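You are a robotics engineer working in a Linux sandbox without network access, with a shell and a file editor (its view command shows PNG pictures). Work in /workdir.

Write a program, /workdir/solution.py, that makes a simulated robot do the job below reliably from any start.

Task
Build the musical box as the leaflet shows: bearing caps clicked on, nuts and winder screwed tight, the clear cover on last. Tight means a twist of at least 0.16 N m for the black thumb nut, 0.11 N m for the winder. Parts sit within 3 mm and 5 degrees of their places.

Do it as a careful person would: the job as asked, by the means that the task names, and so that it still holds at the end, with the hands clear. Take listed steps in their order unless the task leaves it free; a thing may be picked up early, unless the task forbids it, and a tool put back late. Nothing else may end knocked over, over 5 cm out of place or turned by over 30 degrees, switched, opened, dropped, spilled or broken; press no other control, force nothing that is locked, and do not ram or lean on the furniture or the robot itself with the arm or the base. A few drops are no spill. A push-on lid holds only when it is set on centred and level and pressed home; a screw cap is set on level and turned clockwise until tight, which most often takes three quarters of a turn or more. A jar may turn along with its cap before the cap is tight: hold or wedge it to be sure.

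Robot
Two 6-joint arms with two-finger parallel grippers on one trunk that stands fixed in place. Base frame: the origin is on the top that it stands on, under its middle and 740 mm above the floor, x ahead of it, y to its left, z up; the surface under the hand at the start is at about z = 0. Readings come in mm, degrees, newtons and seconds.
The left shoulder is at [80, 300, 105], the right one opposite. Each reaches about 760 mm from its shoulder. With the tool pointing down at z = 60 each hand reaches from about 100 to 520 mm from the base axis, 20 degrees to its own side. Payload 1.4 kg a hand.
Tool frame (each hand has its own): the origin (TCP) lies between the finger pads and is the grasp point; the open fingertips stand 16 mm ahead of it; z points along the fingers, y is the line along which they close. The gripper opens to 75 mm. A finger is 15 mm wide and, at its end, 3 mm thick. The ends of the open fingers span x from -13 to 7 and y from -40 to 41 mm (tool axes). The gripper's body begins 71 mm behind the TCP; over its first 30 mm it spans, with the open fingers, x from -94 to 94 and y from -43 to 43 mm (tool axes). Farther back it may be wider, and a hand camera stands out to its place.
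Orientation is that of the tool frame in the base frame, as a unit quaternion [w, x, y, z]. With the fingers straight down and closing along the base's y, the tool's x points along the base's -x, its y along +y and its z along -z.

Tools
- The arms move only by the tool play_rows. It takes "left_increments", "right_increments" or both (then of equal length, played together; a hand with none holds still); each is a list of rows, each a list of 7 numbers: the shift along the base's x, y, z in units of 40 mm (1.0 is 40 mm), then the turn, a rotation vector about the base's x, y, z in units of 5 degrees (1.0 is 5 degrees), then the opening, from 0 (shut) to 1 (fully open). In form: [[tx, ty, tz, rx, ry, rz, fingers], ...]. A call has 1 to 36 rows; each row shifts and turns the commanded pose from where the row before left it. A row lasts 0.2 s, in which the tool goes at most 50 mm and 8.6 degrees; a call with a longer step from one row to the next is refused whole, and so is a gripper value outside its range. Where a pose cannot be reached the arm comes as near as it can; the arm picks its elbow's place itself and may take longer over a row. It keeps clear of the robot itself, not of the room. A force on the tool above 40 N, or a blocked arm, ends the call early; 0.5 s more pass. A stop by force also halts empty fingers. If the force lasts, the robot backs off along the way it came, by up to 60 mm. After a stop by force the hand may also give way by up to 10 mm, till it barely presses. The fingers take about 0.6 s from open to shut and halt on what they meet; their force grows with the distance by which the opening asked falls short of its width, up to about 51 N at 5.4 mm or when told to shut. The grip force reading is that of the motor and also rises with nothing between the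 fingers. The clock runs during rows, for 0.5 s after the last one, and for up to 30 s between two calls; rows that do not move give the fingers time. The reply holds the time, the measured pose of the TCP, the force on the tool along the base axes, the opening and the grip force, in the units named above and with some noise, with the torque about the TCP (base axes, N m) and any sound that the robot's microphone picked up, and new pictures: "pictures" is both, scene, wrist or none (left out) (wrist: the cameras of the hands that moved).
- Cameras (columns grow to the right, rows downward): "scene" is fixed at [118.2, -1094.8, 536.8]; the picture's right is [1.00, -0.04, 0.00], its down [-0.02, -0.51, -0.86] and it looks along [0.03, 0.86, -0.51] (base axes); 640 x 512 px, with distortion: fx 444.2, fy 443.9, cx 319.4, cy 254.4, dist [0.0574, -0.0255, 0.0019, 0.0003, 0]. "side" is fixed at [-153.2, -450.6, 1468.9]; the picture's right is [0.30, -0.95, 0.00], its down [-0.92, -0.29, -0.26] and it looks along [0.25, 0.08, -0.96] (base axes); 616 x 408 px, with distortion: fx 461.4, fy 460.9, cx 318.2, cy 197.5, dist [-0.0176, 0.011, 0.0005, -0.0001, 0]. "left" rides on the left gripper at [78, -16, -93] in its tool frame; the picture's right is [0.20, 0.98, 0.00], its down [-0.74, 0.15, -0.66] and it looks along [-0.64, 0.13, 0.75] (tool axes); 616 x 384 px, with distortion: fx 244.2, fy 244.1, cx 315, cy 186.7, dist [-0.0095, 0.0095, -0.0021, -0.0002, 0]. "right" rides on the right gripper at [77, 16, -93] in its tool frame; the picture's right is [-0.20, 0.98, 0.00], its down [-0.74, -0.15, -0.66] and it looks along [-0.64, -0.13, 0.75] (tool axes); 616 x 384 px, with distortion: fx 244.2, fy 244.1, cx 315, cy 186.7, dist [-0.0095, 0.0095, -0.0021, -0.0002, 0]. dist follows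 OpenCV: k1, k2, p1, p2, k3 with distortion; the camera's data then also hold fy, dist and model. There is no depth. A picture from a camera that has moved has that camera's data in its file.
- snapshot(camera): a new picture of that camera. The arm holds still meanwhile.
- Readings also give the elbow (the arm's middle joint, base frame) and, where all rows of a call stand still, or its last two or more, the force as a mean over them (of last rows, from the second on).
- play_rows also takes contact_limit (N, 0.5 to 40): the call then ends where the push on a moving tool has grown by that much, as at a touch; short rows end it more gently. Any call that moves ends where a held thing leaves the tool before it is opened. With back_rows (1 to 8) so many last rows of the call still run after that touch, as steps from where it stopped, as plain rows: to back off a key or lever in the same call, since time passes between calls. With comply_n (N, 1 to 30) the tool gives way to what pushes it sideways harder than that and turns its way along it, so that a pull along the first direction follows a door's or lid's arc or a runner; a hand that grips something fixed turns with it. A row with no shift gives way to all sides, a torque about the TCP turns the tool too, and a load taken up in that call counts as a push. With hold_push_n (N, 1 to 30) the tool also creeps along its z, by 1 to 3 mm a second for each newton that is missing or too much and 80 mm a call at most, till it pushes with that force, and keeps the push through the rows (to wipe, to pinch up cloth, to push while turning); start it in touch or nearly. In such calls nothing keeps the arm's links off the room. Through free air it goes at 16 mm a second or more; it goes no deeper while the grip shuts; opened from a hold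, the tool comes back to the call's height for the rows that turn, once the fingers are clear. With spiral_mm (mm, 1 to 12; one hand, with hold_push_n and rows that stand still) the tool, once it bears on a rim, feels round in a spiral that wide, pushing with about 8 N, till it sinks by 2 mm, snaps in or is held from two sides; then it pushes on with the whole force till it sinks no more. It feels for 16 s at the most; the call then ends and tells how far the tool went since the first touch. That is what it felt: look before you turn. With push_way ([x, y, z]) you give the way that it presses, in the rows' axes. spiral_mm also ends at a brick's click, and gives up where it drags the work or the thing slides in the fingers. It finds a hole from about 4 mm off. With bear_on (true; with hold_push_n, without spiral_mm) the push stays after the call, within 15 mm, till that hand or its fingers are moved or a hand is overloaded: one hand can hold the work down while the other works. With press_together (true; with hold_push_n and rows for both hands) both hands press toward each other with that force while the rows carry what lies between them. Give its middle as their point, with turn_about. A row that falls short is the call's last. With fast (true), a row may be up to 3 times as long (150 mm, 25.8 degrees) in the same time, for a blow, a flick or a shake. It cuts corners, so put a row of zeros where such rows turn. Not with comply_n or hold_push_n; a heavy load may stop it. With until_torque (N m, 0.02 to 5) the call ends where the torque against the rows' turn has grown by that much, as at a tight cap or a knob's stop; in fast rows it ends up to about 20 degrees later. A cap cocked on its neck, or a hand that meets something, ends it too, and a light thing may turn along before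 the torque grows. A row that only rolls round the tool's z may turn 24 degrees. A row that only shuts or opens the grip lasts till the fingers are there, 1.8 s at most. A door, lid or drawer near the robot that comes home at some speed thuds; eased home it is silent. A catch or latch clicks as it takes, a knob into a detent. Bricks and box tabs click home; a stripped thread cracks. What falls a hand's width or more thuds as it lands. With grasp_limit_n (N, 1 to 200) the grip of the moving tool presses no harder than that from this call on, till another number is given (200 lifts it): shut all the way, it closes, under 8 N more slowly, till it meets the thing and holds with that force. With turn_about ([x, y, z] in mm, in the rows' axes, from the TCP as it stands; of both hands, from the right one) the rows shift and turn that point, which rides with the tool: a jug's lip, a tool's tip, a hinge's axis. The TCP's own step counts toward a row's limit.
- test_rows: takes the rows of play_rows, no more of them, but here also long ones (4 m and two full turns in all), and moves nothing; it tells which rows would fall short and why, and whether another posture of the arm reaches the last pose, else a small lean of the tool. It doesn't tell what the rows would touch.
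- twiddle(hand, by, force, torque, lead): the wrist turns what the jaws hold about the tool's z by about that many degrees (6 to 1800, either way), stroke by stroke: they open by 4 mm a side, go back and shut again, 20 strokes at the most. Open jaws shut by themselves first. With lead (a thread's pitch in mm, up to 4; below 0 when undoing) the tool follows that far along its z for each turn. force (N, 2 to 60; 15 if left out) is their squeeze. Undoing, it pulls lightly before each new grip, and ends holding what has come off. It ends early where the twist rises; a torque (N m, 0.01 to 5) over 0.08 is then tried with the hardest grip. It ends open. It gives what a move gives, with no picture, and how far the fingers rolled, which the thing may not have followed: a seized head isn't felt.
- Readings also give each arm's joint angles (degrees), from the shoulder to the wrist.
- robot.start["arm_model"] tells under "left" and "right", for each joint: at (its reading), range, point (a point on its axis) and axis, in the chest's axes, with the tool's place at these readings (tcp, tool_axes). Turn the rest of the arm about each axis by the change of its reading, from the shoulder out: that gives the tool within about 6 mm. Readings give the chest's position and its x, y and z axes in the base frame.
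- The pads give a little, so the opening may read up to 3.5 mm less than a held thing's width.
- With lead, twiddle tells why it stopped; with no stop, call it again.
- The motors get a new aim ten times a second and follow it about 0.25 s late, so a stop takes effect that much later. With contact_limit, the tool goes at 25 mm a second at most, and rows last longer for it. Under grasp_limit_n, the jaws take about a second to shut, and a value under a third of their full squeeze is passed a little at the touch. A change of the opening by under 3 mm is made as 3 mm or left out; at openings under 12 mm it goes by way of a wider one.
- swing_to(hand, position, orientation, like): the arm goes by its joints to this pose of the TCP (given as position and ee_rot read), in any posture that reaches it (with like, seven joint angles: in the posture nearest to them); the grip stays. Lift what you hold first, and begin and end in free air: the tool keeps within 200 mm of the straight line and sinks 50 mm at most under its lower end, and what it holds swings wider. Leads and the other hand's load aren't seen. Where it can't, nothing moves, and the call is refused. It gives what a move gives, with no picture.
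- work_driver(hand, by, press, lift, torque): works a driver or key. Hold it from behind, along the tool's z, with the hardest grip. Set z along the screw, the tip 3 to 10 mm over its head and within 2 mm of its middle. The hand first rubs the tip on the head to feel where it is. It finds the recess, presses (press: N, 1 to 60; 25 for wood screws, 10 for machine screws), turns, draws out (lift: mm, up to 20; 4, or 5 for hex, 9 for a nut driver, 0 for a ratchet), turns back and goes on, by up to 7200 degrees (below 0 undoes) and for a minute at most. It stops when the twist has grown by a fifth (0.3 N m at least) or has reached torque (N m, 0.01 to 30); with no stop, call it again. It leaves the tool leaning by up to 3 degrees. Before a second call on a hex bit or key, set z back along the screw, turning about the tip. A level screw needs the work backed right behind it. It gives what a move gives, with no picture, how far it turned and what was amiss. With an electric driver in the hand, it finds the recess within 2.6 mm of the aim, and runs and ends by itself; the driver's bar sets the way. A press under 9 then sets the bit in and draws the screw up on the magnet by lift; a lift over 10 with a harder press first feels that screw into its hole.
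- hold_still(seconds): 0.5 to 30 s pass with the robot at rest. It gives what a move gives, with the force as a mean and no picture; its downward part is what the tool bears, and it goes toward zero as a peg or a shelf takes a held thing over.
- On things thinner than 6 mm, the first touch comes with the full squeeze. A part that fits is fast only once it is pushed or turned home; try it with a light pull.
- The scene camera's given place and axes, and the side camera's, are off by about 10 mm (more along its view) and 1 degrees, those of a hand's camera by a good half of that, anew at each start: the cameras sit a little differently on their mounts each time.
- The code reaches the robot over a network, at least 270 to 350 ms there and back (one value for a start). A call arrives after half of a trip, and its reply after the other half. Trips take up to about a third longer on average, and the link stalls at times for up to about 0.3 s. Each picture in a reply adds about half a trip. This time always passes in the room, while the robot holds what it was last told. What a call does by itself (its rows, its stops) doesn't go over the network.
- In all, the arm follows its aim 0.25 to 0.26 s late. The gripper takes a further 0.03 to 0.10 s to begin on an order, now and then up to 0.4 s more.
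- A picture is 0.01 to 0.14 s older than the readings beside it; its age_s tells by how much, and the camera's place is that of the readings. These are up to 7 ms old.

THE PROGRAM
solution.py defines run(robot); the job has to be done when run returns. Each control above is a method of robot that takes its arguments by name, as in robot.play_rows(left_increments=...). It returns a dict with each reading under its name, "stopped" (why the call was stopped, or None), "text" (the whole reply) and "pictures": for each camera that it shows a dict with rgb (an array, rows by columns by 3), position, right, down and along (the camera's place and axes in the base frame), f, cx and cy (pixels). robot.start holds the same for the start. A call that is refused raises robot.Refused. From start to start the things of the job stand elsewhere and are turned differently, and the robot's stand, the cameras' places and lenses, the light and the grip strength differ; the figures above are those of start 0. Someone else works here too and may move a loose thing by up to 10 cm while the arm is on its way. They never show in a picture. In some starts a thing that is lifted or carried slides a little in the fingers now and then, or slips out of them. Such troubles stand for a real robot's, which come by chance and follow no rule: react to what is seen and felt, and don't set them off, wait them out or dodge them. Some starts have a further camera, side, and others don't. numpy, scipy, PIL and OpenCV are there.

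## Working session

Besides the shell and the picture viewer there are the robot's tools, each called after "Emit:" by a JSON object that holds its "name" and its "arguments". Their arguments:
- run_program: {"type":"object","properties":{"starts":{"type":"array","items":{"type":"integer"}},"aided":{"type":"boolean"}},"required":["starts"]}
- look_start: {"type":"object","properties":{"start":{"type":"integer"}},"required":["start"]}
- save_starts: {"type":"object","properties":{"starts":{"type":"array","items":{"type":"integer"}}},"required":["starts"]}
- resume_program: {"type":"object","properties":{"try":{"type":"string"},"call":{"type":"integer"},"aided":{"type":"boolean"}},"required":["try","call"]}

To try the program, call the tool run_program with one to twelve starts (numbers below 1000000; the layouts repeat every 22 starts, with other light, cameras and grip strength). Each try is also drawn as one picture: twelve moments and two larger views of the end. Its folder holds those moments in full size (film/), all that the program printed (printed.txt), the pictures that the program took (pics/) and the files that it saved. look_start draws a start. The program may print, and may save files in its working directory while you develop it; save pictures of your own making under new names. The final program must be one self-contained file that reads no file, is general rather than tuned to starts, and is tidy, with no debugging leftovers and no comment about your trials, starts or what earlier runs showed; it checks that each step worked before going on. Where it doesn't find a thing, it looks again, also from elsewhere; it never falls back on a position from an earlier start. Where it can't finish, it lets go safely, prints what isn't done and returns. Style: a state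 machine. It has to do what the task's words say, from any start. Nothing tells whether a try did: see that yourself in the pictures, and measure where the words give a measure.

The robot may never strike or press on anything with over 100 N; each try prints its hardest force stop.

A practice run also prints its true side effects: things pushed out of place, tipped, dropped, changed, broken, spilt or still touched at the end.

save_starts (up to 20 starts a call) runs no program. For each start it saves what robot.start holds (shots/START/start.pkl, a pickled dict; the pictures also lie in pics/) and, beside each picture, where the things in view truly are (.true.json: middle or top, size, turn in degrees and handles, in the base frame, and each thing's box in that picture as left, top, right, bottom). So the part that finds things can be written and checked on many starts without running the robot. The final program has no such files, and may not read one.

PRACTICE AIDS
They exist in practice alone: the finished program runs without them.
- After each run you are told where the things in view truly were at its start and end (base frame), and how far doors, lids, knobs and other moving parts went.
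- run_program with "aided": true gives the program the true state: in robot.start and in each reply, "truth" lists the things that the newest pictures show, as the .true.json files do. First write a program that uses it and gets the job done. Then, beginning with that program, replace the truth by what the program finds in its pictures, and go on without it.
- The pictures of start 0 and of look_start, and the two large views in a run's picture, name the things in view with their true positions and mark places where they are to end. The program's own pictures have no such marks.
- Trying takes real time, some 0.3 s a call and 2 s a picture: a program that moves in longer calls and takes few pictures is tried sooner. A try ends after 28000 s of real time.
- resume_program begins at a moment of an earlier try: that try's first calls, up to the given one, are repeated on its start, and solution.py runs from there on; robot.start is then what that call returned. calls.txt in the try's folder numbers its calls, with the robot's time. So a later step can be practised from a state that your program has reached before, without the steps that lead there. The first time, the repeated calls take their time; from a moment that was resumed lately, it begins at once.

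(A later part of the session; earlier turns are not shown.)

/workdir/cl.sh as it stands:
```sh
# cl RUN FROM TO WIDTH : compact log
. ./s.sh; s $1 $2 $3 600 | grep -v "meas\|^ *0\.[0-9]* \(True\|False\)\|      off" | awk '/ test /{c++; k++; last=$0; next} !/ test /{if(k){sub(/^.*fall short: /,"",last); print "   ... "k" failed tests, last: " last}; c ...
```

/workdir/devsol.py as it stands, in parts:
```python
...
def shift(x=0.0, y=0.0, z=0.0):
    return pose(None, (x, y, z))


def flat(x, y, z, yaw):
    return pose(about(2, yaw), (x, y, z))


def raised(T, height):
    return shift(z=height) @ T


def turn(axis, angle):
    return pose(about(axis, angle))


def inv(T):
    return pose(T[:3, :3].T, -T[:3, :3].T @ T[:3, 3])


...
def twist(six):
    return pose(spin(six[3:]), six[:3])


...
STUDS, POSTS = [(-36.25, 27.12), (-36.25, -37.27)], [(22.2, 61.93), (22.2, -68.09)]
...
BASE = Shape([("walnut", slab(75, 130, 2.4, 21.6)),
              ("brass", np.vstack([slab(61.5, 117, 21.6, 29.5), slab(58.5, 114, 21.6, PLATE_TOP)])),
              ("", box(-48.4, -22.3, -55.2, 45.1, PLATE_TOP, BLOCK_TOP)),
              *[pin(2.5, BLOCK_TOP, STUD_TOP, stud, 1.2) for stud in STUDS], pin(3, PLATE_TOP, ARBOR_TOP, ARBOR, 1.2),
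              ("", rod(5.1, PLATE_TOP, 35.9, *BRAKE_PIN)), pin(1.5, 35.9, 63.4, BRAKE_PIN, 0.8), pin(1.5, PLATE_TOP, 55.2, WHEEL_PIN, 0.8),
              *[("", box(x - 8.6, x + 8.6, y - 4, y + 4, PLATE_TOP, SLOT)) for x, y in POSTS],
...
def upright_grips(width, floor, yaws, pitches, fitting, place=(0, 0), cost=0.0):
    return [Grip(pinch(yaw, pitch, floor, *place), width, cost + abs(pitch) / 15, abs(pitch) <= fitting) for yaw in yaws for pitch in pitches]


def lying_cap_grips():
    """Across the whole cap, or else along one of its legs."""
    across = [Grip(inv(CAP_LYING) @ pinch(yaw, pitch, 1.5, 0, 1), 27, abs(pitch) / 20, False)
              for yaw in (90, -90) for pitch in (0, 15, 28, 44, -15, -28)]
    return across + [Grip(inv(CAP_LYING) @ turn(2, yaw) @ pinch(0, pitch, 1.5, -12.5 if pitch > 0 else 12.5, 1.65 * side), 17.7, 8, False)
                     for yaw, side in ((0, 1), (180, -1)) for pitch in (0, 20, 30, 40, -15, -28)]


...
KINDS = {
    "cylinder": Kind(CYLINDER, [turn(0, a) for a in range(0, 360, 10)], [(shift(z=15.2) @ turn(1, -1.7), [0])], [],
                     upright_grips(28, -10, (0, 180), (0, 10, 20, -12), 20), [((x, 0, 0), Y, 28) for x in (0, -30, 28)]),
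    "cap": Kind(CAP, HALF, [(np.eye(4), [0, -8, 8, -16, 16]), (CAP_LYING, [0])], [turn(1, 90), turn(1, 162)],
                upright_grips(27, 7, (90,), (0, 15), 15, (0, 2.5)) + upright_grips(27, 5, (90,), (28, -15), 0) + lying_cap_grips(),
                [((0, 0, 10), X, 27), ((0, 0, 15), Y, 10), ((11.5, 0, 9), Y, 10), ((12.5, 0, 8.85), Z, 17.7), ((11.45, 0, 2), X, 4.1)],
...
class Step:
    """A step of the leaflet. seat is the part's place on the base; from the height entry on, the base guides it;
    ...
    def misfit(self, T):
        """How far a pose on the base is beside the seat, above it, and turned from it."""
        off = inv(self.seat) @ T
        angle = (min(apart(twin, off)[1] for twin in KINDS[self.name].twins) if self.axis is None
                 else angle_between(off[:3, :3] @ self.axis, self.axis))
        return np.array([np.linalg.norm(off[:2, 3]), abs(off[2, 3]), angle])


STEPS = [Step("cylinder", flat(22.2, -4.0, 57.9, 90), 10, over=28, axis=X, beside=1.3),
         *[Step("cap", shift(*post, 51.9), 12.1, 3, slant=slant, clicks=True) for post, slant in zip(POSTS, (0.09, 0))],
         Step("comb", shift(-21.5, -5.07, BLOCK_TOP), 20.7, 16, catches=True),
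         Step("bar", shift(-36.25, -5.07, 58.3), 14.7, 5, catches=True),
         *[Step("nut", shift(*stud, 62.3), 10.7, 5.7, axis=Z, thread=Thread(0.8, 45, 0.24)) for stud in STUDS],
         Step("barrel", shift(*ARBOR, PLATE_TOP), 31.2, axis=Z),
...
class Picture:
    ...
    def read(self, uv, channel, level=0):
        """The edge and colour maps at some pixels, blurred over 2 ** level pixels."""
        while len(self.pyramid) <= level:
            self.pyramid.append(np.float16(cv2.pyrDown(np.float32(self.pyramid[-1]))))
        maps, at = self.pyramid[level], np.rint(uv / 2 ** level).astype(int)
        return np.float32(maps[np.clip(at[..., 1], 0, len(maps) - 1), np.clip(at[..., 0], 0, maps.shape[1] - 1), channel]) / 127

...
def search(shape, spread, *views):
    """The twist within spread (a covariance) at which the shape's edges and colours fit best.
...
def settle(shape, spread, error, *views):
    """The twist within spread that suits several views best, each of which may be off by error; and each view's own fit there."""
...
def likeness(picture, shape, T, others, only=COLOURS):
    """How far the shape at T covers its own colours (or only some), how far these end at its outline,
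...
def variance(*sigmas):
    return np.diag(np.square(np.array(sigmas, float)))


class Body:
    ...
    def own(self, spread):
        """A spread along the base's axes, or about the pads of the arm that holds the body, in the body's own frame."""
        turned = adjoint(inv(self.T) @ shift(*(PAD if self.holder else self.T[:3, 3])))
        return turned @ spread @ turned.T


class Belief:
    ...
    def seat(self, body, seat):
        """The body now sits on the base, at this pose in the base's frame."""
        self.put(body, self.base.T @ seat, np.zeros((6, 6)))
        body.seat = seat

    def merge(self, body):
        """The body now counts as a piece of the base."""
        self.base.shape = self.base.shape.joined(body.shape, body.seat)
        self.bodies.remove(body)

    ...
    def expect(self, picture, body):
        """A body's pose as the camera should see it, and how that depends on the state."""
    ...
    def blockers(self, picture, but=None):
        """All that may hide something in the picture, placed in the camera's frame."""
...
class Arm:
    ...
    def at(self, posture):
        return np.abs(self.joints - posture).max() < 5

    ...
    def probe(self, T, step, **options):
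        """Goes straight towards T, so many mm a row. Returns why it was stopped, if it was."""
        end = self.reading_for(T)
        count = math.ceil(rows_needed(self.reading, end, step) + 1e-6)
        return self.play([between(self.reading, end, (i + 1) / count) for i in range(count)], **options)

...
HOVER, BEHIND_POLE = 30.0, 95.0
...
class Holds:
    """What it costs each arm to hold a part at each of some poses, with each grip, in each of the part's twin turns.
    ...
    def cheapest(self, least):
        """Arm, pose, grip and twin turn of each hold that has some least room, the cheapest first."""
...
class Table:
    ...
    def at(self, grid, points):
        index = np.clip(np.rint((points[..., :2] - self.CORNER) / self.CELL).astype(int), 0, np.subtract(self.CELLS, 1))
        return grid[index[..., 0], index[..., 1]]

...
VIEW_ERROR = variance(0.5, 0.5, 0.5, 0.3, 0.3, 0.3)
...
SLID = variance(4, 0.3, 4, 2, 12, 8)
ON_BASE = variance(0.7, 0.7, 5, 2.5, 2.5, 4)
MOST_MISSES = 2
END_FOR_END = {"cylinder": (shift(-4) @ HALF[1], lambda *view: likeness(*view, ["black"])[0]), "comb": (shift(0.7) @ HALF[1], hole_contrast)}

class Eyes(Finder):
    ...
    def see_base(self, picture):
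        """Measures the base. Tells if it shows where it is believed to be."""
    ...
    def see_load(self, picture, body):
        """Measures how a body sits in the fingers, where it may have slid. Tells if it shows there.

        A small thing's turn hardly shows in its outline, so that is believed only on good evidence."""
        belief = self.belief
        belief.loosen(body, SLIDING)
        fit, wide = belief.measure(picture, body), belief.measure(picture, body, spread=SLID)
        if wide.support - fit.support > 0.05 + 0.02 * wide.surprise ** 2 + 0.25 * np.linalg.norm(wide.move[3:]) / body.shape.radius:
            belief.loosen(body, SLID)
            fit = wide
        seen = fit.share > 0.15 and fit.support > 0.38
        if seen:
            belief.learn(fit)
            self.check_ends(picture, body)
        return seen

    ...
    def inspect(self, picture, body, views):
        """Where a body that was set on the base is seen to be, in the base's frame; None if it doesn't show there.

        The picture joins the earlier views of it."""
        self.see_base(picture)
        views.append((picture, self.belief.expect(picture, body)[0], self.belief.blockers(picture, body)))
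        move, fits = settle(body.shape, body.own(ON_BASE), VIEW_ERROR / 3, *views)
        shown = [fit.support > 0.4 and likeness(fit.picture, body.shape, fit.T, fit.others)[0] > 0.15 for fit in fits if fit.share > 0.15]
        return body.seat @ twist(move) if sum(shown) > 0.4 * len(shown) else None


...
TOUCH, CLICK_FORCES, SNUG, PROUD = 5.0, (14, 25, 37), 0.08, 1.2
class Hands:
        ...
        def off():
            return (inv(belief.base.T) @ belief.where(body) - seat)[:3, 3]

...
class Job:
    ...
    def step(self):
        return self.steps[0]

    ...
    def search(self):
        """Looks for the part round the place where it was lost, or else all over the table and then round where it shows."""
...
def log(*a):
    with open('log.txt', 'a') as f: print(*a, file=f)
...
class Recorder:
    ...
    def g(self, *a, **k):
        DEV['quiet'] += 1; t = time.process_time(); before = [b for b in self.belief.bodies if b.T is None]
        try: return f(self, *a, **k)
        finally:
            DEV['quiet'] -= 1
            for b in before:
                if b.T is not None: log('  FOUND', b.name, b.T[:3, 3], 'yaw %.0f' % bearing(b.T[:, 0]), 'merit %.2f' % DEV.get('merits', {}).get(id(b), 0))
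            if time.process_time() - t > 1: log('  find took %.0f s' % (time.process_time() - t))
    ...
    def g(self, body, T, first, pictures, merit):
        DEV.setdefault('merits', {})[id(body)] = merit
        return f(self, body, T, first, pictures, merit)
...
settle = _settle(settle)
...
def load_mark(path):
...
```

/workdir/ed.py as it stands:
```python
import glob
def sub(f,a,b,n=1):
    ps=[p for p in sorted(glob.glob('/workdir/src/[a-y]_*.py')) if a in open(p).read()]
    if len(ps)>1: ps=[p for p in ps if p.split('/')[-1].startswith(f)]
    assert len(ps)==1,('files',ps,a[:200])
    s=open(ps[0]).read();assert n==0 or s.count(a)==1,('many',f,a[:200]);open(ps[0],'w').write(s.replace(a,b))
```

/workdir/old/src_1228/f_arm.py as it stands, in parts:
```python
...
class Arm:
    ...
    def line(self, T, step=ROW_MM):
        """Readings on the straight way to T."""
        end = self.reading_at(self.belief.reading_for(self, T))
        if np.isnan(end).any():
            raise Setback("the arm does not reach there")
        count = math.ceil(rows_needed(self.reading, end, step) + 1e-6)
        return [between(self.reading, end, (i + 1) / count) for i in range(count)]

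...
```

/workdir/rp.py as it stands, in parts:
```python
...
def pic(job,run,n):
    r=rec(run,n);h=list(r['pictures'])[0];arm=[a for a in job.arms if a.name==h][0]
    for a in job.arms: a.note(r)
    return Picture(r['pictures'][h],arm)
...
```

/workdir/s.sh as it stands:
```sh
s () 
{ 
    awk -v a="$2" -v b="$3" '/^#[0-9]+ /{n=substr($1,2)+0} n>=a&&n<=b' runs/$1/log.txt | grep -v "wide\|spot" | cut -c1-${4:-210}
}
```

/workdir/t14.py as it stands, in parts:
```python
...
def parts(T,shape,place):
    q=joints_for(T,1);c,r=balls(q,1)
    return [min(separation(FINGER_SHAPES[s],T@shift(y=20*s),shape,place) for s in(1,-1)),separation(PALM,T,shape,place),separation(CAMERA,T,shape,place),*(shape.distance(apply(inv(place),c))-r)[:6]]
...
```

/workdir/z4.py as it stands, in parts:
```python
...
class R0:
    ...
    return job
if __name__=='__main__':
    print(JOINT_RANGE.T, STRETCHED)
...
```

```bash
cd /workdir; pkill -f mock.py; cat > z7.py <<'EOF'
exec(open('z4.py').read().split("if __name__")[0])
job=load_mark('runs/042_start109/marks/0044_plan.pkl')
for a in job.arms: a.robot=R0()
room,B=job.room,job.belief
print([B.x[a.slot][:6].round(1) for a in job.arms], np.sqrt(np.diag(B.P)[job.arms[0].slot])[:6] if hasattr(B,'P') else '')
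rng=np.random.default_rng(1)
bases=((225,90),(275,90),(225,140),(275,140),(275,40),(275,-60),(275,-160))
shape=BASE
for i,st in enumerate(STEPS):
    kind=KINDS[st.name]; grips=[g for g in kind.grips if g.fitting]; line=[]
    part=job.parts[i]
    for bx,by in bases:
        res=[];pres=[];stk=[]
        for k in range(int(sys.argv[1])):
            for a in job.arms: B.x[a.slot][:6]=rng.normal(0,2.2,6)
            T=flat(bx+rng.normal(0,5),by+rng.normal(0,5),0,rng.normal(0,1)); B.base.T=T
            obst=room.trunk+[(B.base.shape,T)]
            put=Holds(room,obst,kind.twins,grips,[raised(T@s,st.drop) for s in st.seats],st.over-st.drop,[(g.width+5,g.width) for g in grips])
            put.allowed=lambda *a:True
            h=next(put.cheapest(0),None)
            res.append(np.inf if h is None else put.costs[job.arms.index(h[0]),h[1],h[2],h[3]]+grips[h[2]].cost)
            if kind.presses:
                B.seat(part,st.seat); 
                take=Holds(room,obst,kind.twins,kind.presses,[T@st.seat],HOVER,[g.opening for g in kind.presses]); take.allowed=lambda *a:True
                h=next(take.cheapest(1),None); pres.append(np.inf if h is None else take.costs[job.arms.index(h[0]),h[1],h[2],h[3]])
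        line.append('%4.0f/%4.0f'%(np.median(res),max(res))+(' p%3.0f'%max(pres) if pres else '     '))
    print('%-9s'%st.name,' |'.join(line),flush=True)
    B.seat(part,st.seat); B.merge(part)
print(bases)
EOF
OMP_NUM_THREADS=1 timeout 550 python z7.py 12
```

```text
[array([ 0.6, -0. ,  0.2,  0.6,  2.4,  1.2]), array([-0.1, -0.1,  1.1,  3.7, -0.9,  0.5])] [0.48 0.26 0.6  0.46 0.09 0.2 ]
cylinder     1/   1      |   1/   1      |   1/   1      |   1/   1      |   1/   1      |   1/   1      |   1/   1     
cap        inf/ inf pinf | inf/ inf pinf |   3/   6 p  7 |   2/   3 p  4 |   7/  15 p  3 |   4/   4 p  1 |   2/   4 p  1
cap          2/   2 p  1 |   2/   2 p  1 |   2/   2 p  1 |   2/   2 p  1 |   2/   2 p  1 |   5/   6 p  5 |   1/   1 p  2
comb         5/   5 p  1 |   5/   5 p  1 |   5/   5 p  1 |   5/   5 p  1 |   5/   5 p  1 |   5/   5 p  1 |   5/   5 p  1
bar          1/   1 p  2 |   1/   1 p  2 |   1/   1 p  2 |   1/   1 p  2 |   1/   1 p  2 |   1/   2 p  2 |   1/   1 p  2
nut          1/   1      |   1/   1      |   1/   2      |   1/   1      |   1/   1      |   1/   1      |   1/   1     
nut          1/   1      |   1/   1      |   1/   1      |   1/   1      |   1/   1      |   1/   1      |   1/   1     
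barrel       1/   1      |   1/   1      |   2/   2      |   1/   1      |   1/   1      |   1/   1      |   1/   1     
winder       2/   2      |   2/   2      |   2/   2      |   2/   2      |   2/   2      |   2/   2      |   2/   2     
brake        3/   3      |   3/   4      |   3/   3      |   3/   3      |   3/   3      |   3/   4      |   3/   4     
wheel        1/   2      |   1/   2      |   1/   1      |   1/   2      |   2/   2      |   2/   2      |   1/   2     
cover        3/   3      |   3/   3      |   4/   4      |   3/   4      |   3/   3      |   3/   3      |   3/   4     
((225, 90), (275, 90), (225, 140), (275, 140), (275, 40), (275, -60), (275, -160))
```

```bash
cd /workdir; cp -r src old/src_1115; PYTHONPATH=/workdir python - <<'EOF'
from ed import sub
sub('c','''                upright_grips(27, 7, (90,), (0, 15), 15, (0, 2.5)) + upright_grips(27, 5, (90,), (28, -15), 0) + lying_cap_grips(),''',
'''                upright_grips(27, 7, (90,), (0, 15), 15, (0, 2.5)) + upright_grips(27, 5, (90,), (28, -15), 0) + lying_cap_grips()
                + upright_grips(27, 7, (90,), (24, -15), 24, (0, 2.5), 2),''')
sub('c','''                upright_grips(0, 17.7, (90,), (0, 10, 20), 0, (0, 3.5))),''','''                upright_grips(0, 17.7, (90,), (0, 10, 20), 0, (0, 3.5)) + upright_grips(0, 17.7, (90,), (26, -15), 0, (0, 3.5), 2)),''')
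EOF
sed -i 's/for i,st in enumerate(STEPS):/for i,st in enumerate(STEPS[:3]):/' z7.py; OMP_NUM_THREADS=1 timeout 550 python z7.py 20
```

```text
[array([ 0.6, -0. ,  0.2,  0.6,  2.4,  1.2]), array([-0.1, -0.1,  1.1,  3.7, -0.9,  0.5])] [0.48 0.26 0.6  0.46 0.09 0.2 ]
cylinder     1/   1      |   1/   1      |   1/   1      |   1/   1      |   1/   1      |   1/   1      |   1/   1     
cap          7/   8 p  2 |   7/   9 p  5 |   3/   7 p  4 |   2/   7 p  4 |   7/   7 p  2 |   4/   4 p  1 |   2/   4 p  1
cap          2/   2 p  1 |   2/   2 p  1 |   2/   2 p  1 |   2/   2 p  1 |   2/   2 p  1 |   5/   5 p  1 |   4/   4 p  2
((225, 90), (275, 90), (225, 140), (275, 140), (275, 40), (275, -60), (275, -160))
```

```bash
cd /workdir; grep -n "beside\|slant" src/*.py devhook.py mock.py | cut -c1-190; sed -n '/^def settle/,/^$/p' src/d_vision.py; sed -n '/^def settle/,$p' src/d_vision.py | head -40; sed -n '/def glide/,/def jiggle/p' src/f_arm.py
```

```text
src/c_models.py:193:    axis is the one that the part may turn about in its seat; beside is how far along y from the seat it goes in best, and slant
src/c_models.py:196:    def __init__(self, name, seat, entry, drop=0.0, over=None, axis=None, beside=0.0, slant=0.0, clicks=False, catches=False, thread=None):
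src/c_models.py:198:        self.axis, self.beside, self.slant, self.clicks, self.catches, self.thread = axis, beside, slant, clicks, catches, thread
src/c_models.py:202:        """How far a pose on the base is beside the seat, above it, and turned from it."""
src/c_models.py:209:STEPS = [Step("cylinder", flat(22.2, -4.0, 57.9, 90), 10, over=28, axis=X, beside=1.3),
src/c_models.py:210:         *[Step("cap", shift(*post, 51.9), 12.1, 3, slant=slant, clicks=True) for post, slant in zip(POSTS, (0.09, 0))],
src/h_find.py:9:    """Points inside a thing as it lies, by their colours, and points just beside it: a quick test of many places."""
src/h_find.py:28:        self.beside = points[(gaps > 0.7) & (gaps < 2)][:count]
src/h_find.py:57:            beside = places[index, None] + self.beside @ R.T
src/h_find.py:58:            beside[..., 2] = self.top * ((places[index] - eye) @ R @ self.beside.T > 0)
src/h_find.py:59:            own = own[index] * (1 - share(beside, self.inside, 0.5, gain)) * (0.4 + 0.6 * share(beside, [channel_of("table")], 0.5))
src/j_hands.py:181:        def at(height, x=0.0, y=step.beside):
src/j_hands.py:182:            return belief.base.T @ shift(x, y + step.slant * height, height) @ seat @ inv(body.T)
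src/j_hands.py:229:        elif step.beside:
src/j_hands.py:230:            arm.probe(at(off()[2], y=-step.beside), 1, contact_limit=2 * TOUCH)
src/j_hands.py:237:            raise Setback("it went down beside its place, or took the base along")
def settle(shape, spread, error, *views):
    """The twist within spread that suits several views best, each of which may be off by error; and each view's own fit there."""
    move, stiffness = search(shape, spread, *views), np.linalg.inv(spread)
    for share in (0.3, 0.1, 0):
        fits = [Fit(picture, shape, T @ twist(move), share * spread + error, others) for picture, T, others in views]
        information, pull = (sum(terms) for terms in zip(*(fit.softened(error) for fit in fits)))
        move = move + np.linalg.solve(information + stiffness, pull - stiffness @ move)
    return move, fits

def settle(shape, spread, error, *views):
    """The twist within spread that suits several views best, each of which may be off by error; and each view's own fit there."""
    move, stiffness = search(shape, spread, *views), np.linalg.inv(spread)
    for share in (0.3, 0.1, 0):
        fits = [Fit(picture, shape, T @ twist(move), share * spread + error, others) for picture, T, others in views]
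        information, pull = (sum(terms) for terms in zip(*(fit.softened(error) for fit in fits)))
        move = move + np.linalg.solve(information + stiffness, pull - stiffness @ move)
    return move, fits


def depths_along(rays, shape, T, glass=False):
    """How deep in the picture some rays from the camera meet each solid of a shape that is at T in its frame."""
    return shape.depths(inv(T)[:3, 3], rays @ T[:3, :3], 0, glass)


def hole_contrast(picture, shape, T, others):
    """How much the faintest of a shape's holes stands out from the face round it, among those in view."""
    image, contrasts = np.log(cv2.GaussianBlur(np.float32(picture.rgb), (0, 0), 1) + 8), []

    def colours(points):
        points = apply(T, points)
        uv, in_front = picture.pixels(points), np.min([depths_along(points, *other).min(1) for other in others], 0)
        at = np.rint(uv[picture.inside(uv) & (in_front > 0.99)]).astype(int)
        return image[at[:, 1], at[:, 0]] if len(at) > 0.7 * len(points) else None

    for x, y, z, radius in shape.holes:
        hole, face = (colours(lathe([(share * radius, z) for share in shares], x, y)) for shares in ((0.3, 0.6, 0.9, 1.1), (2, 2.3)))
        if hole is not None and face is not None:
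            contrasts.append(np.percentile(np.abs(hole - np.median(face, 0)).max(1), 85))
    return min(contrasts, default=0.0)


def likeness(picture, shape, T, others, only=COLOURS):
    """How far the shape at T covers its own colours (or only some), how far these end at its outline,
    and how much table shows round it."""
    own = picture.silhouette(shape, T)
    near, far = (cv2.dilate(own, np.ones((size, size), np.uint8)) for size in (3, 11))
    inner, ring = (at[::1 + len(at) // 600] for at in (np.argwhere(own), np.argwhere(far > near)))
    if len(inner) < 10:
        return 0.0, 0.0, 0.0
    def glide(self, T, step=15.0, **options):
        if self.probe(T, step, **options):
            raise Setback("the arm was stopped on its way")

    def jiggle(self, across, along):
```

```bash
cd /workdir; PYTHONPATH=/workdir python - <<'EOF'
from ed import sub
sub('c','''    axis is the one that the part may turn about in its seat; beside is how far along y from the seat it goes in best, and slant
    how much farther for each mm of height; catches tells that it can hang on the studs a little above its seat."""

    def __init__(self, name, seat, entry, drop=0.0, over=None, axis=None, beside=0.0, slant=0.0, clicks=False, catches=False, thread=None):''',
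'''    axis is the one that the part may turn about in its seat; way tells for some heights how far along y from the seat it has
    most room; catches tells that it can hang on the studs a little above its seat."""

    def __init__(self, name, seat, entry, drop=0.0, over=None, axis=None, way=((0, 0),), clicks=False, catches=False, thread=None):''')
sub('c','''        self.axis, self.beside, self.slant, self.clicks, self.catches, self.thread = axis, beside, slant, clicks, catches, thread
        self.seats = [seat @ turn(2, yaw) for yaw in range(0, 180 if name == "winder" else 1, 10)]
''','''        self.axis, self.way, self.clicks, self.catches, self.thread = axis, way, clicks, catches, thread
        self.seats = [seat @ turn(2, yaw) for yaw in range(0, 180 if name == "winder" else 1, 10)]

    def beside(self, height):
        return np.interp(height, *zip(*self.way))
''')
sub('c','''10, over=28, axis=X, beside=1.3),
         *[Step("cap", shift(*post, 51.9), 12.1, 3, slant=slant, clicks=True) for post, slant in zip(POSTS, (0.09, 0))],''',
'''10, over=32, axis=X, way=((13, 1.3), (15, -1.5))),
         Step("cap", shift(*POSTS[0], 51.9), 12.1, 3, way=((0, 0), (40, 3.6)), clicks=True),
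         Step("cap", shift(*POSTS[1], 51.9), 12.1, 3, clicks=True),''')
sub('j','''        def at(height, x=0.0, y=step.beside):
            return belief.base.T @ shift(x, y + step.slant * height, height) @ seat @ inv(body.T)
''','''        def at(height, x=0.0, y=0.0):
            return belief.base.T @ shift(x, y + step.beside(height), height) @ seat @ inv(body.T)
''')
sub('j','''        elif step.beside:
            arm.probe(at(off()[2], y=-step.beside), 1, contact_limit=2 * TOUCH)''','''        elif step.beside(0):
            arm.probe(at(off()[2], y=-2 * step.beside(0)), 1, contact_limit=2 * TOUCH)''')
sub('i','''        if wide.support - fit.support > 0.05 + 0.02 * wide.surprise ** 2 + 0.25 * np.linalg.norm(wide.move[3:]) / body.shape.radius:
''','''        unlikely = 0.02 * wide.surprise ** 2 - 0.004 * fit.surprise ** 2 + 0.25 * np.linalg.norm(wide.move[3:]) / body.shape.radius
        if wide.support - fit.support > 0.05 + max(unlikely, 0):
''')
EOF
cat > z2.py <<'EOF'
exec(open('z1.py').read().split("if __name__")[0])
WIDE=variance(4,1.5,6,5,5,5)
def both(job,body,views):
    out=[]
    for sp in (ON_BASE,WIDE):
        move,fits=settle(body.shape,body.own(sp),VIEW_ERROR/3,*views)
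        out.append((np.mean([f.support for f in fits]),np.mean([likeness(f.picture,body.shape,f.T,f.others)[0] for f in fits]),job.step.misfit(body.seat@twist(move))))
    return out
import collections
D=collections.defaultdict(list)
for m in sorted(glob.glob('runs/*/marks/*_verify.pkl')):
    run=m.split('/')[1]; n=int(os.path.basename(m)[:4])
    try:
        job=load_mark(m); body=job.part
        if body.name not in sys.argv[1:]: continue
        p=pic(job,run,n); B=job.belief; job.eyes.see_base(p)
        o=both(job,body,[(p,B.expect(p,body)[0],B.blockers(p,body))]); D[body.name].append(o[1][0]-o[0][0])
        if o[1][0]-o[0][0]>.05: print(run,n,body.name,'  '.join('sup %.2f lk %.2f %s'%(a,b,c.round(1)) for a,b,c in o))
    except Exception as e: pass
for k,v in D.items(): print(k,len(v),np.percentile(v,[50,90,100]).round(2))
EOF
(OMP_NUM_THREADS=1 timeout 550 python z2.py cylinder cover comb bar cap > m1.log 2>&1 &); OMP_NUM_THREADS=1 timeout 550 python z2.py nut barrel winder brake wheel; sleep 15; cat m1.log
```

```text
nut 23 [0.   0.01 0.01]
barrel 13 [0.   0.01 0.02]
winder 12 [0.   0.01 0.02]
brake 10 [0.   0.01 0.02]
wheel 14 [-0.01  0.    0.02]
038_start59 73 cylinder sup 0.50 lk 0.80 [2.1 9.7 1.3]  sup 0.61 lk 0.82 [5.5 2.7 1.2]
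cylinder 20 [-0.04  0.01  0.11]
cap 38 [-0.    0.01  0.02]
comb 14 [0.   0.01 0.01]
bar 13 [-0.    0.    0.01]
cover 11 [-0.  0.  0.]
```

```bash
cd /workdir; PYTHONPATH=/workdir python - <<'EOF'
from ed import sub
sub('i','''ON_BASE = variance(0.7, 0.7, 5, 2.5, 2.5, 4)
''','''ON_BASE = variance(0.7, 0.7, 5, 2.5, 2.5, 4)
ASKEW = variance(4, 1.5, 6, 5, 5, 5)
''')
sub('i','''        The picture joins the earlier views of it."""''','''        The picture joins the earlier views of it. It is sought near its seat, and farther off in case it lies askew."""''')
sub('i','''        move, fits = settle(body.shape, body.own(ON_BASE), VIEW_ERROR / 3, *views)
''','''        near, far = (settle(body.shape, body.own(spread), VIEW_ERROR / 3, *views) for spread in (ON_BASE, ASKEW))
        move, fits = far if np.mean([b.support - a.support for a, b in zip(near[1], far[1])]) > 0.07 else near
''')
EOF
OMP_NUM_THREADS=1 python z1.py 2>&1 | cut -c1-170; grep -n "def own" -A6 src/e_belief.py; bash cl.sh 042_start111 120 175 190
```

```text
    meas cylinder sup 0.63 share 0.58 surp 0.8 [0.92 0.97 0.97] [-1.16 -0.03  0.42 -0.85 -0.54  0.25]
    wide cylinder sup 0.63 share 0.58 surp 0.5 [] [-1.16 -0.03  0.44 -0.55 -0.53  0.25]
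078_right True
   ends rel seat [array([-286.6, -118.2,  -13.7]), array([-166. , -287.9,   -4.3])]
    meas cylinder sup 0.62 share 0.57 surp 0.5 [0.85 0.28 0.17] [ 0.1   0.04 -0.02 -0.09  0.21 -0.06]
    wide cylinder sup 0.62 share 0.58 surp 0.1 [] [ 0.08  0.04 -0.01 -0.19  0.22 -0.06]
080_right True
   ends rel seat [array([-1.6,  0.4, 30.4]), array([-2.7,  0.4, 31.8])]
    meas base sup 0.70 share 0.32 surp 2.5 [] [ 1.27 -1.31  0.58 -0.08 -0.17 -0.06]
   ends rel seat [array([-2.6,  1.5, 29.9]), array([-3.7,  1.5, 31.4])]
    meas cylinder sup 0.56 share 0.60 surp 3.7 [0.8  0.3  0.18] [ 0.64 -0.1   1.37 -0.19 -2.06 -0.13]
    wide cylinder sup 0.60 share 0.60 surp 0.6 [] [ 0.41 -0.02 -0.84 -0.29 -5.27 -0.21]
082_right True
   ends rel seat [array([ 3.7,  2.3, 16.9]), array([ 1.5,  2.2, 21.4])]
    meas base sup 0.68 share 0.30 surp 4.5 [] [ 0.74 -0.72 -0.6   0.02  0.05 -0.14]
    meas base sup 0.69 share 0.30 surp 0.5 [] [ 0.6  -0.81 -0.78 -0.02  0.22 -0.21]
   ends rel seat [array([ 3.1,  3.2, 17.7]), array([ 0.4,  3.1, 22.3])]
    meas base sup 0.66 share 0.37 surp 5.4 [] [-1.67  1.07  1.14  0.11 -0.12  0.22]
    meas base sup 0.66 share 0.37 surp 0.9 [] [-1.51  1.31  1.22  0.29 -0.32  0.31]
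    insp [-0.84 -1.25  0.5   0.63  2.82 -1.22] [(0.54, np.float64(0.55), 0.83)]
    insp [-0.69 -5.99 -4.96  0.05 -4.57  5.14] [(0.76, np.float64(0.5), 0.84)]
090_right [6.03 4.96 6.88]
    meas base sup 0.71 share 0.38 surp 0.7 [] [ 1.35 -0.22  0.02 -0.02 -0.01  0.14]
    insp [-0.91 -0.87  0.73  0.16  2.82 -1.01] [(0.54, np.float64(0.54), 0.82), (0.54, np.float64(0.48), 0.8)]
    insp [-0.2  -7.15 -6.02 -1.06 -5.84  6.21] [(0.69, np.float64(0.46), 0.85), (0.74, np.float64(0.46), 0.79)]
092_right [7.16 6.02 8.52]
    meas base sup 0.71 share 0.38 surp 2.6 [] [-3.18  0.7  -0.35  0.26  0.62 -0.1 ]
    insp [-1.15 -0.74 -0.44 -2.38  1.78 -1.06] [(0.52, np.float64(0.52), 0.86), (0.56, np.float64(0.48), 0.81), (0.45, np.float64(0.65), 0.73)]
    insp [ 0.01 -6.61 -5.94  4.81 -5.38  6.22] [(0.72, np.float64(0.45), 0.86), (0.74, np.float64(0.46), 0.79), (0.63, np.float64(0.74), 0.76)]
095_right [6.61 5.94 8.22]
19:    def own(self, spread):
20-        """A spread along the base's axes, or about the pads of the arm that holds the body, in the body's own frame."""
21-        turned = adjoint(inv(self.T) @ shift(*(PAD if self.holder else self.T[:3, 3])))
22-        return turned @ spread @ turned.T
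23-
24-
25-class Belief:
#123 t143 r n15 [-117.1 312.5 -126.1 3.5 34.6 96.8] -> p [141.6, -238.9, 49.0] F [0.4, -0.7, 0.4] gap 49.5 0.1 
#124 t144 r n2 [-2.8 1.7 -6.9 -3.9 -2.3 -1.5] -> p [139.0, -237.6, 42.3] F [-0.1, 0.0, -0.2] gap 49.5 0.1 
#125 t147 r n6 [ 0.6 -0.6 -20.7 0.8 0.5 -0.1] conta=5.0 -> p [139.0, -238.0, 21.2] F [0.2, 0.2, 0.8] gap 49.5 0.0 
#126 t149 r n1 [0. 0. 0. 0. 0. 0.] -> p [138.3, -238.5, 21.5] F [-0.1, 0.6, -0.2] gap 33.5 59.9 
#127 t150 r n4 [ 0.2 -0.3 30. -0. 0. -0. ] -> p [142.3, -236.9, 48.7] F [0.0, -0.4, -0.9] gap 33.5 59.6 
 leg SET_DOWN right * [ 180. -160. 0.] part at [ 127.58 -250.3 28.98] cpu 0.5
== SET_DOWN barrel [call 127, setbacks 0, cpu 35, rss 356]
#129 t156 r n19 [ 49.1 62.7 -6.1 38.1 15.2 -95.6] -> p [190.4, -177.7, 44.2] F [0.0, -1.1, -1.7] gap 33.1 58.2 
#130 t158 r n3 [ 1.1 1.6 -18.9 0.2 -2.8 -1.2] -> p [189.9, -175.3, 25.1] F [0.6, 0.2, -0.3] gap 33.1 58.7 
#131 t160 r n8 [ 1.5 -0.8 -11.9 -0.2 0. 0.4] conta=4.0 -> p [189.7, -174.7, 21.3] F [-0.7, -0.6, -0.8] gap 33.1 57.8 STOP row 5 (right hand): the force on the tool changed by as much as was 
#132 t162 r n2 [0. 0. 0. 0. 0. 0.] -> p [190.6, -174.9, 21.5] F [-0.2, -1.0, 0.0] gap 44.5 0.0 
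#133 t163 r n4 [ 0. -0.1 30. -0. 0. 0. ] -> p [190.5, -174.5, 51.8] F [-0.2, 0.2, -0.7] gap 44.5 0.1 
#135 t167 r n10 [ 66.5 -377.7 123.2 -34. -17.5 1.4] -> p [256.6, -552.6, 174.1] F [-0.2, 1.2, -0.4] gap 44.5 0.2 
 leg GRASP left 5 last part at [ 178.57 -158. 0.01] cpu 0.1
#138 t173 l n21 [ 5.6 -633.9 -109.1 -11.6 9.7 -29.9] -> p [178.6, -170.3, 63.1] F [-0.7, -0.4, 0.6] gap 55.4 0.1 
#139 t175 l n2 [ 2.7 1.2 -11.7 0.1 0.3 0.1] -> p [182.3, -168.4, 50.0] F [-0.7, 0.7, -0.4] gap 55.4 0.2 
#140 t177 l n5 [ -0.3 -0.8 -17.5 -0.4 0.1 -0.5] conta=5.0 -> p [183.3, -168.2, 33.2] F [-0.4, -0.2, -0.5] gap 55.4 0.1 
#141 t179 l n1 [0. 0. 0. 0. 0. 0.] -> p [182.5, -168.7, 33.0] F [-0.5, -0.3, 0.2] gap 33.5 60.3 
#142 t181 l n4 [ 0.2 0.6 30. 0. -0. 0. ] -> p [183.0, -167.6, 60.0] F [0.1, 0.3, -1.5] gap 33.5 60.1 
 leg INSERT left * last part at [ 179.71 -157.34 26.69] cpu 0.0
== INSERT barrel [call 142, setbacks 0, cpu 37, rss 356]
#147 t189 l n25 [ 61.7 384.9 45.2 25.4 -41.9 -156.3] -> p [243.8, 215.9, 106.3] F [-0.6, -0.4, -1.0] gap 33.5 59.4 
#148 t191 l n2 [ 1.7 1.8 -1.3 0.2 -0.9 0.6] conta=15.0 -> p [245.7, 218.1, 104.8] F [-1.2, -0.1, -0.4] gap 33.5 59.6 
#149 t192 l n3 [-0.2 -0.5 -8.8 0.2 -0. 0.2] conta=8.0 -> p [245.2, 217.4, 96.3] F [-0.2, 0.4, -1.2] gap 33.5 59.6 
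#150 t194 l n2 [-0.3 -0.4 -1.8 -0.4 0.2 -0.5] conta=15.0 -> p [245.4, 217.7, 94.7] F [0.4, -1.0, -0.1] gap 33.5 60.0 
#151 t195 l n2 [-0.5 -0.7 -0.2 -0.1 0.2 -0. ] conta=15.0 -> p [245.0, 217.2, 94.2] F [0.1, 0.5, -0.4] gap 33.5 59.7 
#152 t197 l n5 [-0.1 -0.3 -7.8 -0.1 -0.1 -0. ] conta=6.0 -> p [244.8, 217.4, 87.5] F [0.0, -0.1, -1.2] gap 33.5 60.0 
#153 t199 l n14 [ -0. -0.5 -30.4 -0. 0. 0. ] conta=6.0 -> p [244.4, 216.9, 80.8] F [0.1, -0.2, -1.5] gap 33.5 59.8 STOP row 5 (left hand): the force on the tool changed by as much as was ask
#154 t216 l n2 [0. 0. 0. 0. 0. 0.] hold_=6.0 spira=4 push_=[0, 0, -1] -> p [233.1, 208.9, 58.0] F [4.5, 5.2, 4.0] gap 33.5 59.2 the left tool went since the first touch: [-9.4, -5.3, 0.4]
!! SETBACK it does not go in @ insert < insert
#155 t218 l n5 [ 0.1 0.5 30.1 0. -0. -0. ] -> p [227.7, 205.8, 82.5] F [1.5, 3.3, -1.9] gap 33.5 59.3 
 leg INSERT left * last part at [228.33 223.66 57.54] cpu 0.0
== INSERT barrel [call 155, setbacks 1, cpu 38, rss 356]
#158 t227 l n32 [ 22.7 27.6 24.6 -23.6 38.9 221.7] -> p [249.2, 226.3, 105.5] F [-0.2, -0.9, -0.6] gap 33.5 59.8 
#159 t229 l n5 [-17.6 -3.2 1.3 -5.5 -1.7 4.7] conta=15.0 -> p [230.8, 222.6, 105.9] F [0.2, 0.6, -0.4] gap 33.5 59.0 
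#160 t230 l n2 [ 2.2 1.7 0.7 0. -0.2 0. ] conta=15.0 -> p [233.1, 224.7, 106.4] F [-0.2, -1.2, -1.3] gap 33.5 58.7 
#161 t232 l n3 [ 0.1 -0.2 -8.9 0.1 -0.1 -0.3] conta=8.0 -> p [233.4, 224.9, 99.3] F [1.0, 0.3, 0.0] gap 33.5 59.3 
#162 t233 l n2 [-1.3 -0.6 -4. -0.6 0.3 0. ] conta=15.0 -> p [232.2, 224.0, 93.9] F [0.6, -0.3, -0.4] gap 33.5 59.5 
#163 t235 l n5 [ 0. 0.4 -6.6 -0.2 -0.1 0. ] conta=6.0 -> p [231.6, 224.1, 86.3] F [0.5, 0.8, -1.1] gap 33.5 59.2 
#164 t239 l n13 [ 0.1 0.1 -28.3 0. -0. 0. ] conta=6.0 -> p [231.6, 224.0, 61.0] F [0.4, 0.6, 0.9] gap 33.5 59.2 STOP row 13 (left hand): the force on the tool changed by as much as was asked
#165 t240 l n2 [0. 0. 0. 0. 0. 0.] -> p [231.6, 224.1, 61.1] F [0.3, 0.0, 0.3] gap 40.6 0.0 
#166 t242 l n4 [-0.1 -0.1 30. -0. 0. -0. ] -> p [232.8, 223.9, 91.1] F [-0.4, 0.3, 0.0] gap 40.6 0.0 
== VERIFY barrel [call 166, setbacks 1, cpu 39, rss 356]
 insp [ 0.01 -0.36 0.08 -0.01 0.2 -0.45] [(0.73, np.float64(0.8), 0.83)]
 JUDGE NEXT_STEP [0.36 0.01 0.08] misfit [0.36 0.08 0.2 ]
== NEXT_STEP [call 166, setbacks 1, cpu 39, rss 356]
== FINISH [call 166, setbacks 0, cpu 39, rss 356]
#167 t244 l n5 [ 0.1 -0. 30. -0. 0. -0. ] -> p [232.6, 223.9, 120.6] F [0.0, 0.5, -0.1] gap 40.6 0.1 
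#169 t247 l n7 [-57.9 239.9 49.4 23.6 -2.7 -35.8] -> p [175.2, 461.5, 168.5] F [0.5, 0.1, 0.4] gap 40.6 0.0 
```

```bash
cd /workdir; sed -n '/def jiggle/,$p' src/f_arm.py; sed -n '/def probe/,/def glide/p' src/f_arm.py; python - <<'EOF'
import glob,re
for f in sorted(glob.glob('/workdir/runs/0[2-4]*/log.txt')):
    L=open(f).read().split('\n'); part=None; calls=[]
    for i,l in enumerate(L):
        m=re.match(r'== (\w+) (\w*)',l)
        if m: st,part=m.groups()
        if l.startswith('#'):
            calls.append(l)
            if 'spira' in l:
                z=[float(re.search(r'p \[.*?, .*?, (.*?)\]',c).group(1)) for c in calls[-4:]]
                w=re.search(r'touch: (\[.*?\])',l)
                nx=next((x for x in L[i+1:i+30] if x.startswith('==') or x.startswith('!!')),'')
                print(f.split('/')[3],part,l.split()[0],z,w and w.group(1),nx[:32])
EOF
```

```text
    def jiggle(self, across, along):
        """Pushes down and rubs to and fro along the base, drifting across it, so that what the fingers bear on slips off any ledge."""
        phases = np.linspace(0, 2 * math.pi, MOST_ROWS + 1)[1:]
        offsets = [self.belief.base.T[:3, :2] @ (across * math.sin(phase), along * math.sin(3 * phase)) for phase in phases]
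        self.play([shift(*offset) @ self.reading for offset in offsets], rest=0, hold_push_n=5, push_way=[0, 0, -1])

    def grip(self, opening, **options):
        self.opening = float(np.clip(opening, 0, FULL_GAP))
        self.play(**options)

    def picture(self):
        """The picture that came with the last reply, or else a new one."""
        if self.name not in (self.reply.get("pictures") or {}):
            self.play(look=True)
        return Picture(self.reply["pictures"][self.name], self)
    def probe(self, T, step, **options):
        """Goes straight towards T, so many mm a row. Returns why it was stopped, if it was."""
        end = self.reading_for(T)
        count = math.ceil(rows_needed(self.reading, end, step) + 1e-6)
        return self.play([between(self.reading, end, (i + 1) / count) for i in range(count)], **options)

    def glide(self, T, step=15.0, **options):
020_start46 wheel #54 [81.6, 81.4, 79.9, 57.9] [0.5, 1.8, -21.9] == VERIFY wheel  [call 57, setba
020_start67 barrel #81 [94.7, 87.3, 83.6, 62.3] [-0.1, -0.6, -21.5] == VERIFY barrel  [call 83, setb
021_start32 barrel #262 [94.6, 87.0, 81.5, 59.6] [0.1, -1.2, -21.9] == VERIFY barrel  [call 264, set
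021_start34 comb #158 [100.3, 97.1, 94.6, 81.6] [-1.9, -3.3, -13.1] == VERIFY comb  [call 160, setba
028_start33 comb #272 [95.6, 95.3, 92.3, 79.0] [0.8, 1.0, -13.1] == PRESS comb  [call 274, setbac
028_start33 nut #358 [98.1, 97.2, 94.5, 93.7] [-0.1, 0.5, 0.0] == SCREW nut  [call 363, setback
028_start33 nut #360 [94.5, 93.7, 94.5, 89.2] [-1.6, -0.1, -5.4] == SCREW nut  [call 363, setback
028_start33 winder #499 [109.9, 102.1, 94.7, 88.7] [-1.4, -2.3, -6.0] == SCREW winder  [call 502, setb
028_start37 comb #263 [93.0, 92.8, 89.5, 77.3] [0.5, -3.3, -12.3] == PRESS comb  [call 265, setbac
028_start37 nut #457 [101.3, 102.1, 97.7, 92.5] [-1.0, 2.0, -5.5] == SCREW nut  [call 460, setback
028_start37 barrel #535 [95.4, 86.9, 81.5, 60.2] [0.5, 0.9, -21.5] == VERIFY barrel  [call 537, set
028_start38 nut #382 [101.7, 100.8, 97.8, 96.6] [0.0, 0.5, 0.0] !! SETBACK it does not go in @ i
028_start38 nut #384 [97.8, 96.6, 97.4, 96.5] [-0.1, 0.6, 0.0] !! SETBACK it does not go in @ i
028_start38 nut #386 [97.4, 96.5, 96.9, 96.7] [4.8, 1.0, 0.1] !! SETBACK it does not go in @ i
028_start38 nut #388 [96.9, 96.7, 97.2, 86.2] [9.6, -0.3, -10.9] !! SETBACK it does not go in @ i
028_start38 barrel #451 [98.9, 96.9, 92.1, 61.6] [3.0, -0.7, -30.4] == VERIFY barrel  [call 453, set
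030_start39 nut #357 [95.9, 96.4, 92.4, 87.4] [2.1, -0.8, -5.1] == SCREW nut  [call 360, setback
030_start39 barrel #496 [93.2, 93.9, 89.0, 80.2] [1.0, -1.7, -9.1] == VERIFY barrel  [call 499, set
030_start39 brake #588 [93.8, 93.0, 91.0, 63.8] [2.0, 0.8, -26.8] == VERIFY brake  [call 590, setb
030_start40 barrel #440 [94.2, 86.9, 81.2, 59.8] [0.1, -1.2, -21.7] == VERIFY barrel  [call 442, set
030_start40 winder #476 [110.2, 101.2, 94.7, 87.3] [-8.4, -3.8, -1.0] !! SETBACK it does not go in @ i
030_start41 barrel #323 [91.0, 83.2, 78.9, 56.9] [0.3, 0.6, -21.8] == VERIFY barrel  [call 325, set
030_start42 barrel #383 [98.0, 90.3, 85.9, 64.9] [-0.5, -0.8, -20.8] == VERIFY barrel  [call 386, set
030_start42 winder #415 [99.9, 97.6, 96.7, 90.5] [-0.4, -1.2, -5.9] == SCREW winder  [call 418, setb
038_start60 barrel #67 [96.9, 88.6, 83.6, 61.8] [-2.6, -0.3, -21.5] == VERIFY barrel  [call 69, setb
038_start60 winder #502 [108.6, 99.2, 94.0, 87.9] [-0.6, -3.2, -6.1] == SCREW winder  [call 505, setb
042_start107 barrel #368 [93.6, 83.9, 78.6, 56.5] [1.2, -0.5, -21.9] == VERIFY barrel  [call 370, set
042_start111 barrel #154 [94.2, 87.5, 80.8, 58.0] [-9.4, -5.3, 0.4] !! SETBACK it does not go in @ i
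042_start130 cylinder #73 [84.8, 84.1, 81.4, 68.3] [0.1, 0.6, -3.0] == VERIFY cylinder  [call 76, se
```

```bash
cd /workdir; awk '/^#141 /,/^#156 /' runs/042_start111/log.txt | grep -v "^#" | cut -c1-150 | head -50; bash cl.sh 042_start107 488 499 230
```

```text
    meas barrel sup 0.78 share 0.68 surp 1.2 [0.8 1.  1. ] [ 0.74  0.19 -0.19 -0.   -1.41  0.15]
    wide barrel sup 0.78 share 0.68 surp 0.6 [] [ 0.78  0.19 -0.23  0.01 -1.56 -0.99]
== PLAN barrel  [call 142, setbacks 0, cpu 37, rss 356]
   leg INSERT left * last part at [ 179.71 -157.34   26.69] cpu 0.0
== INSERT barrel  [call 142, setbacks 0, cpu 37, rss 356]
      off [-1.24 -1.4  47.47] tilt 0.7
    meas barrel sup 0.73 share 0.68 surp 0.7 [0.76 1.   1.  ] [-0.06 -0.06 -0.08 -0.33  0.15  0.02]
    wide barrel sup 0.73 share 0.68 surp 0.5 [] [-0.09 -0.14 -0.05 -0.77  0.22 -3.78]
    meas base sup 0.60 share 0.54 surp 3.6 [] [ 1.58  1.96  0.5   0.71 -0.15  0.35]
      off [ 0.18  0.26 44.9 ] tilt 0.2
      off [-0.11 -0.05 36.58] tilt 0.3
    meas barrel sup 0.72 share 0.68 surp 0.5 [0.78 1.   0.  ] [-0.1  -0.05  0.1  -0.15  0.24  0.05]
    wide barrel sup 0.74 share 0.68 surp 0.7 [] [-0.15 -0.13  0.17 -0.61  0.29 -4.65]
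    meas base sup 0.57 share 0.56 surp 3.9 [] [-0.75 -0.73  0.39  0.06 -0.06 -0.18]
      off [ 0.57  0.7  34.47] tilt 0.2
      off [ 0.06  0.24 33.99] tilt 0.2
      off [-0.04  0.41 27.27] tilt 0.2
      off [-0.33  0.01 20.6 ] tilt 0.4
!! SETBACK it does not go in @ insert < insert
== RECOVER barrel  [call 154, setbacks 1, cpu 38, rss 356]
== PLAN barrel  [call 155, setbacks 1, cpu 38, rss 356]
   leg INSERT left * last part at [228.33 223.66  57.54] cpu 0.0
== INSERT barrel  [call 155, setbacks 1, cpu 38, rss 356]
      off [-1.77 -5.09 44.57] tilt 2.9
    meas barrel sup 0.71 share 0.68 surp 1.3 [0.82 1.   1.  ] [ 0.51  0.17  0.03  0.42 -2.4   0.32]
    wide barrel sup 0.71 share 0.56 surp 4.0 [] [  9.26   1.95  -5.03   4.8  -23.56   1.89]
    meas base sup 0.17 share 0.34 surp 4.6 [] [-2.25 -4.67 -0.32 -0.27  0.23  0.09]
    meas base sup 0.63 share 0.35 surp 4.0 [] [-10.76  -8.4    1.25  -0.52  -0.02   5.01]
      off [-2.43 -1.39 44.51] tilt 0.2
      off [-0.01  0.27 45.06] tilt 0.1
      off [ 0.14  0.15 38.01] tilt 0.3
    meas barrel sup 0.73 share 0.68 surp 0.5 [0.82 1.   1.  ] [ 0.2   0.01 -0.01  0.05 -0.4   0.18]
    wide barrel sup 0.72 share 0.55 surp 3.7 [] [  8.61   1.69  -5.25   4.15 -21.32   2.26]
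    meas base sup 0.58 share 0.36 surp 2.4 [] [-1.41 -0.71  0.17 -0.27  0.1   0.11]
      off [-0.07 -0.27 32.79] tilt 0.2
      off [-0.88 -0.42 25.26] tilt 0.0
      off [-1.54 -1.21  0.13] tilt 0.4
== VERIFY barrel  [call 166, setbacks 1, cpu 39, rss 356]
    meas base sup 0.59 share 0.40 surp 4.4 [] [-2.64 -2.24  0.75 -0.3   0.12 -0.36]
    insp [ 0.01 -0.36  0.08 -0.01  0.2  -0.45] [(0.73, np.float64(0.8), 0.83)]
    JUDGE NEXT_STEP [0.36 0.01 0.08] misfit [0.36 0.08 0.2 ]
== NEXT_STEP   [call 166, setbacks 1, cpu 39, rss 356]
== FINISH   [call 166, setbacks 0, cpu 39, rss 356]
#494 t1040 r n12 [-125.7 176.4 -124.8 3. 6.2 82.5] -> p [151.0, -388.6, 74.1] F [-0.9, 0.6, -0.8] gap 46.8 0.1 STOP row 12 (right hand): the arm was blocked (arm near the robot's body); the comma stops so far: 1
!! SETBACK the arm was stopped on its way @ follow < move < travel < take < grasp
#495 t1042 r n5 [ 0.2 0. 30. -0. 0. 0. ] -> p [152.4, -389.3, 103.5] F [-0.7, -0.1, 0.9] gap 46.8 0.1 stops so far: 1
#497 t1046 r n10 [ 104.6 -162.9 71.5 -2.8 -5.5 -72.7] -> p [255.5, -553.9, 176.6] F [-0.6, 2.1, -0.6] gap 46.8 0.1 stops so far: 1
```

```bash
cd /workdir; sed -n '/def play/,/def follow/p' src/f_arm.py | head -60
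```

```text
    def play(self, readings=(), rest=1, look=False, origin=None, then=None, **options):
        """Goes through the readings, a row each, stays for some rows, and then may set another opening.

        The rows count from the origin, or else from where the tool is. Returns why it was stopped, if it was."""
        way = [self.reading if origin is None else origin, *readings]
        rows = rows_along(way + way[-1:] * rest, self.opening) + ([] if then is None else rows_along(way[-1:] * 2, then))
        while rows:
            count = math.ceil(len(rows) / math.ceil(len(rows) / MOST_ROWS))
            if look and count == len(rows):
                options["pictures"] = "wrist"
            try:
                self.note(self.robot.play_rows(**{self.name + "_increments": rows[:count]}, **options))
            except self.robot.Refused as refusal:
                raise Setback(f"a move was refused: {refusal}") from refusal
            rows = rows[count:]
            self.clicks += bool(re.search("heard:.*(snap|click)", self.reply["text"]))
            if self.load is not None and ("left the tool" in (self.reply["stopped"] or "") or self.gap < 1.5):
                self.belief.lose(self.load)
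                self.load = None
                raise Slip("it slipped out of the fingers")
            if self.reply["stopped"]:
                return self.reply["stopped"]
            if "out of reach" in self.reply["text"] and (rows or max(apart(self.reading, way[-1])) > 2.5):
                raise Shortfall("the arm fell short")
        self.opening = self.opening if then is None else then
        return None

    def readings_through(self, postures):
        """A reading for each row of a way that goes from posture to posture by the joints."""
        corners = [self.joints, *postures]
        fine = np.vstack([np.linspace(a, b, 20, endpoint=False) for a, b in zip(corners, corners[1:])] + corners[-1:])
        poses = [self.reading_at(q) for q in fine]
        gone = np.cumsum([0] + [rows_needed(a, b) for a, b in zip(poses, poses[1:])])
        marks = np.linspace(0, gone[-1], math.ceil(gone[-1] + 1e-6) + 1)[1:]
        return [self.reading_at([np.interp(mark, gone, joint) for joint in fine.T]) for mark in marks]

    def follow(self, postures, **options):
```

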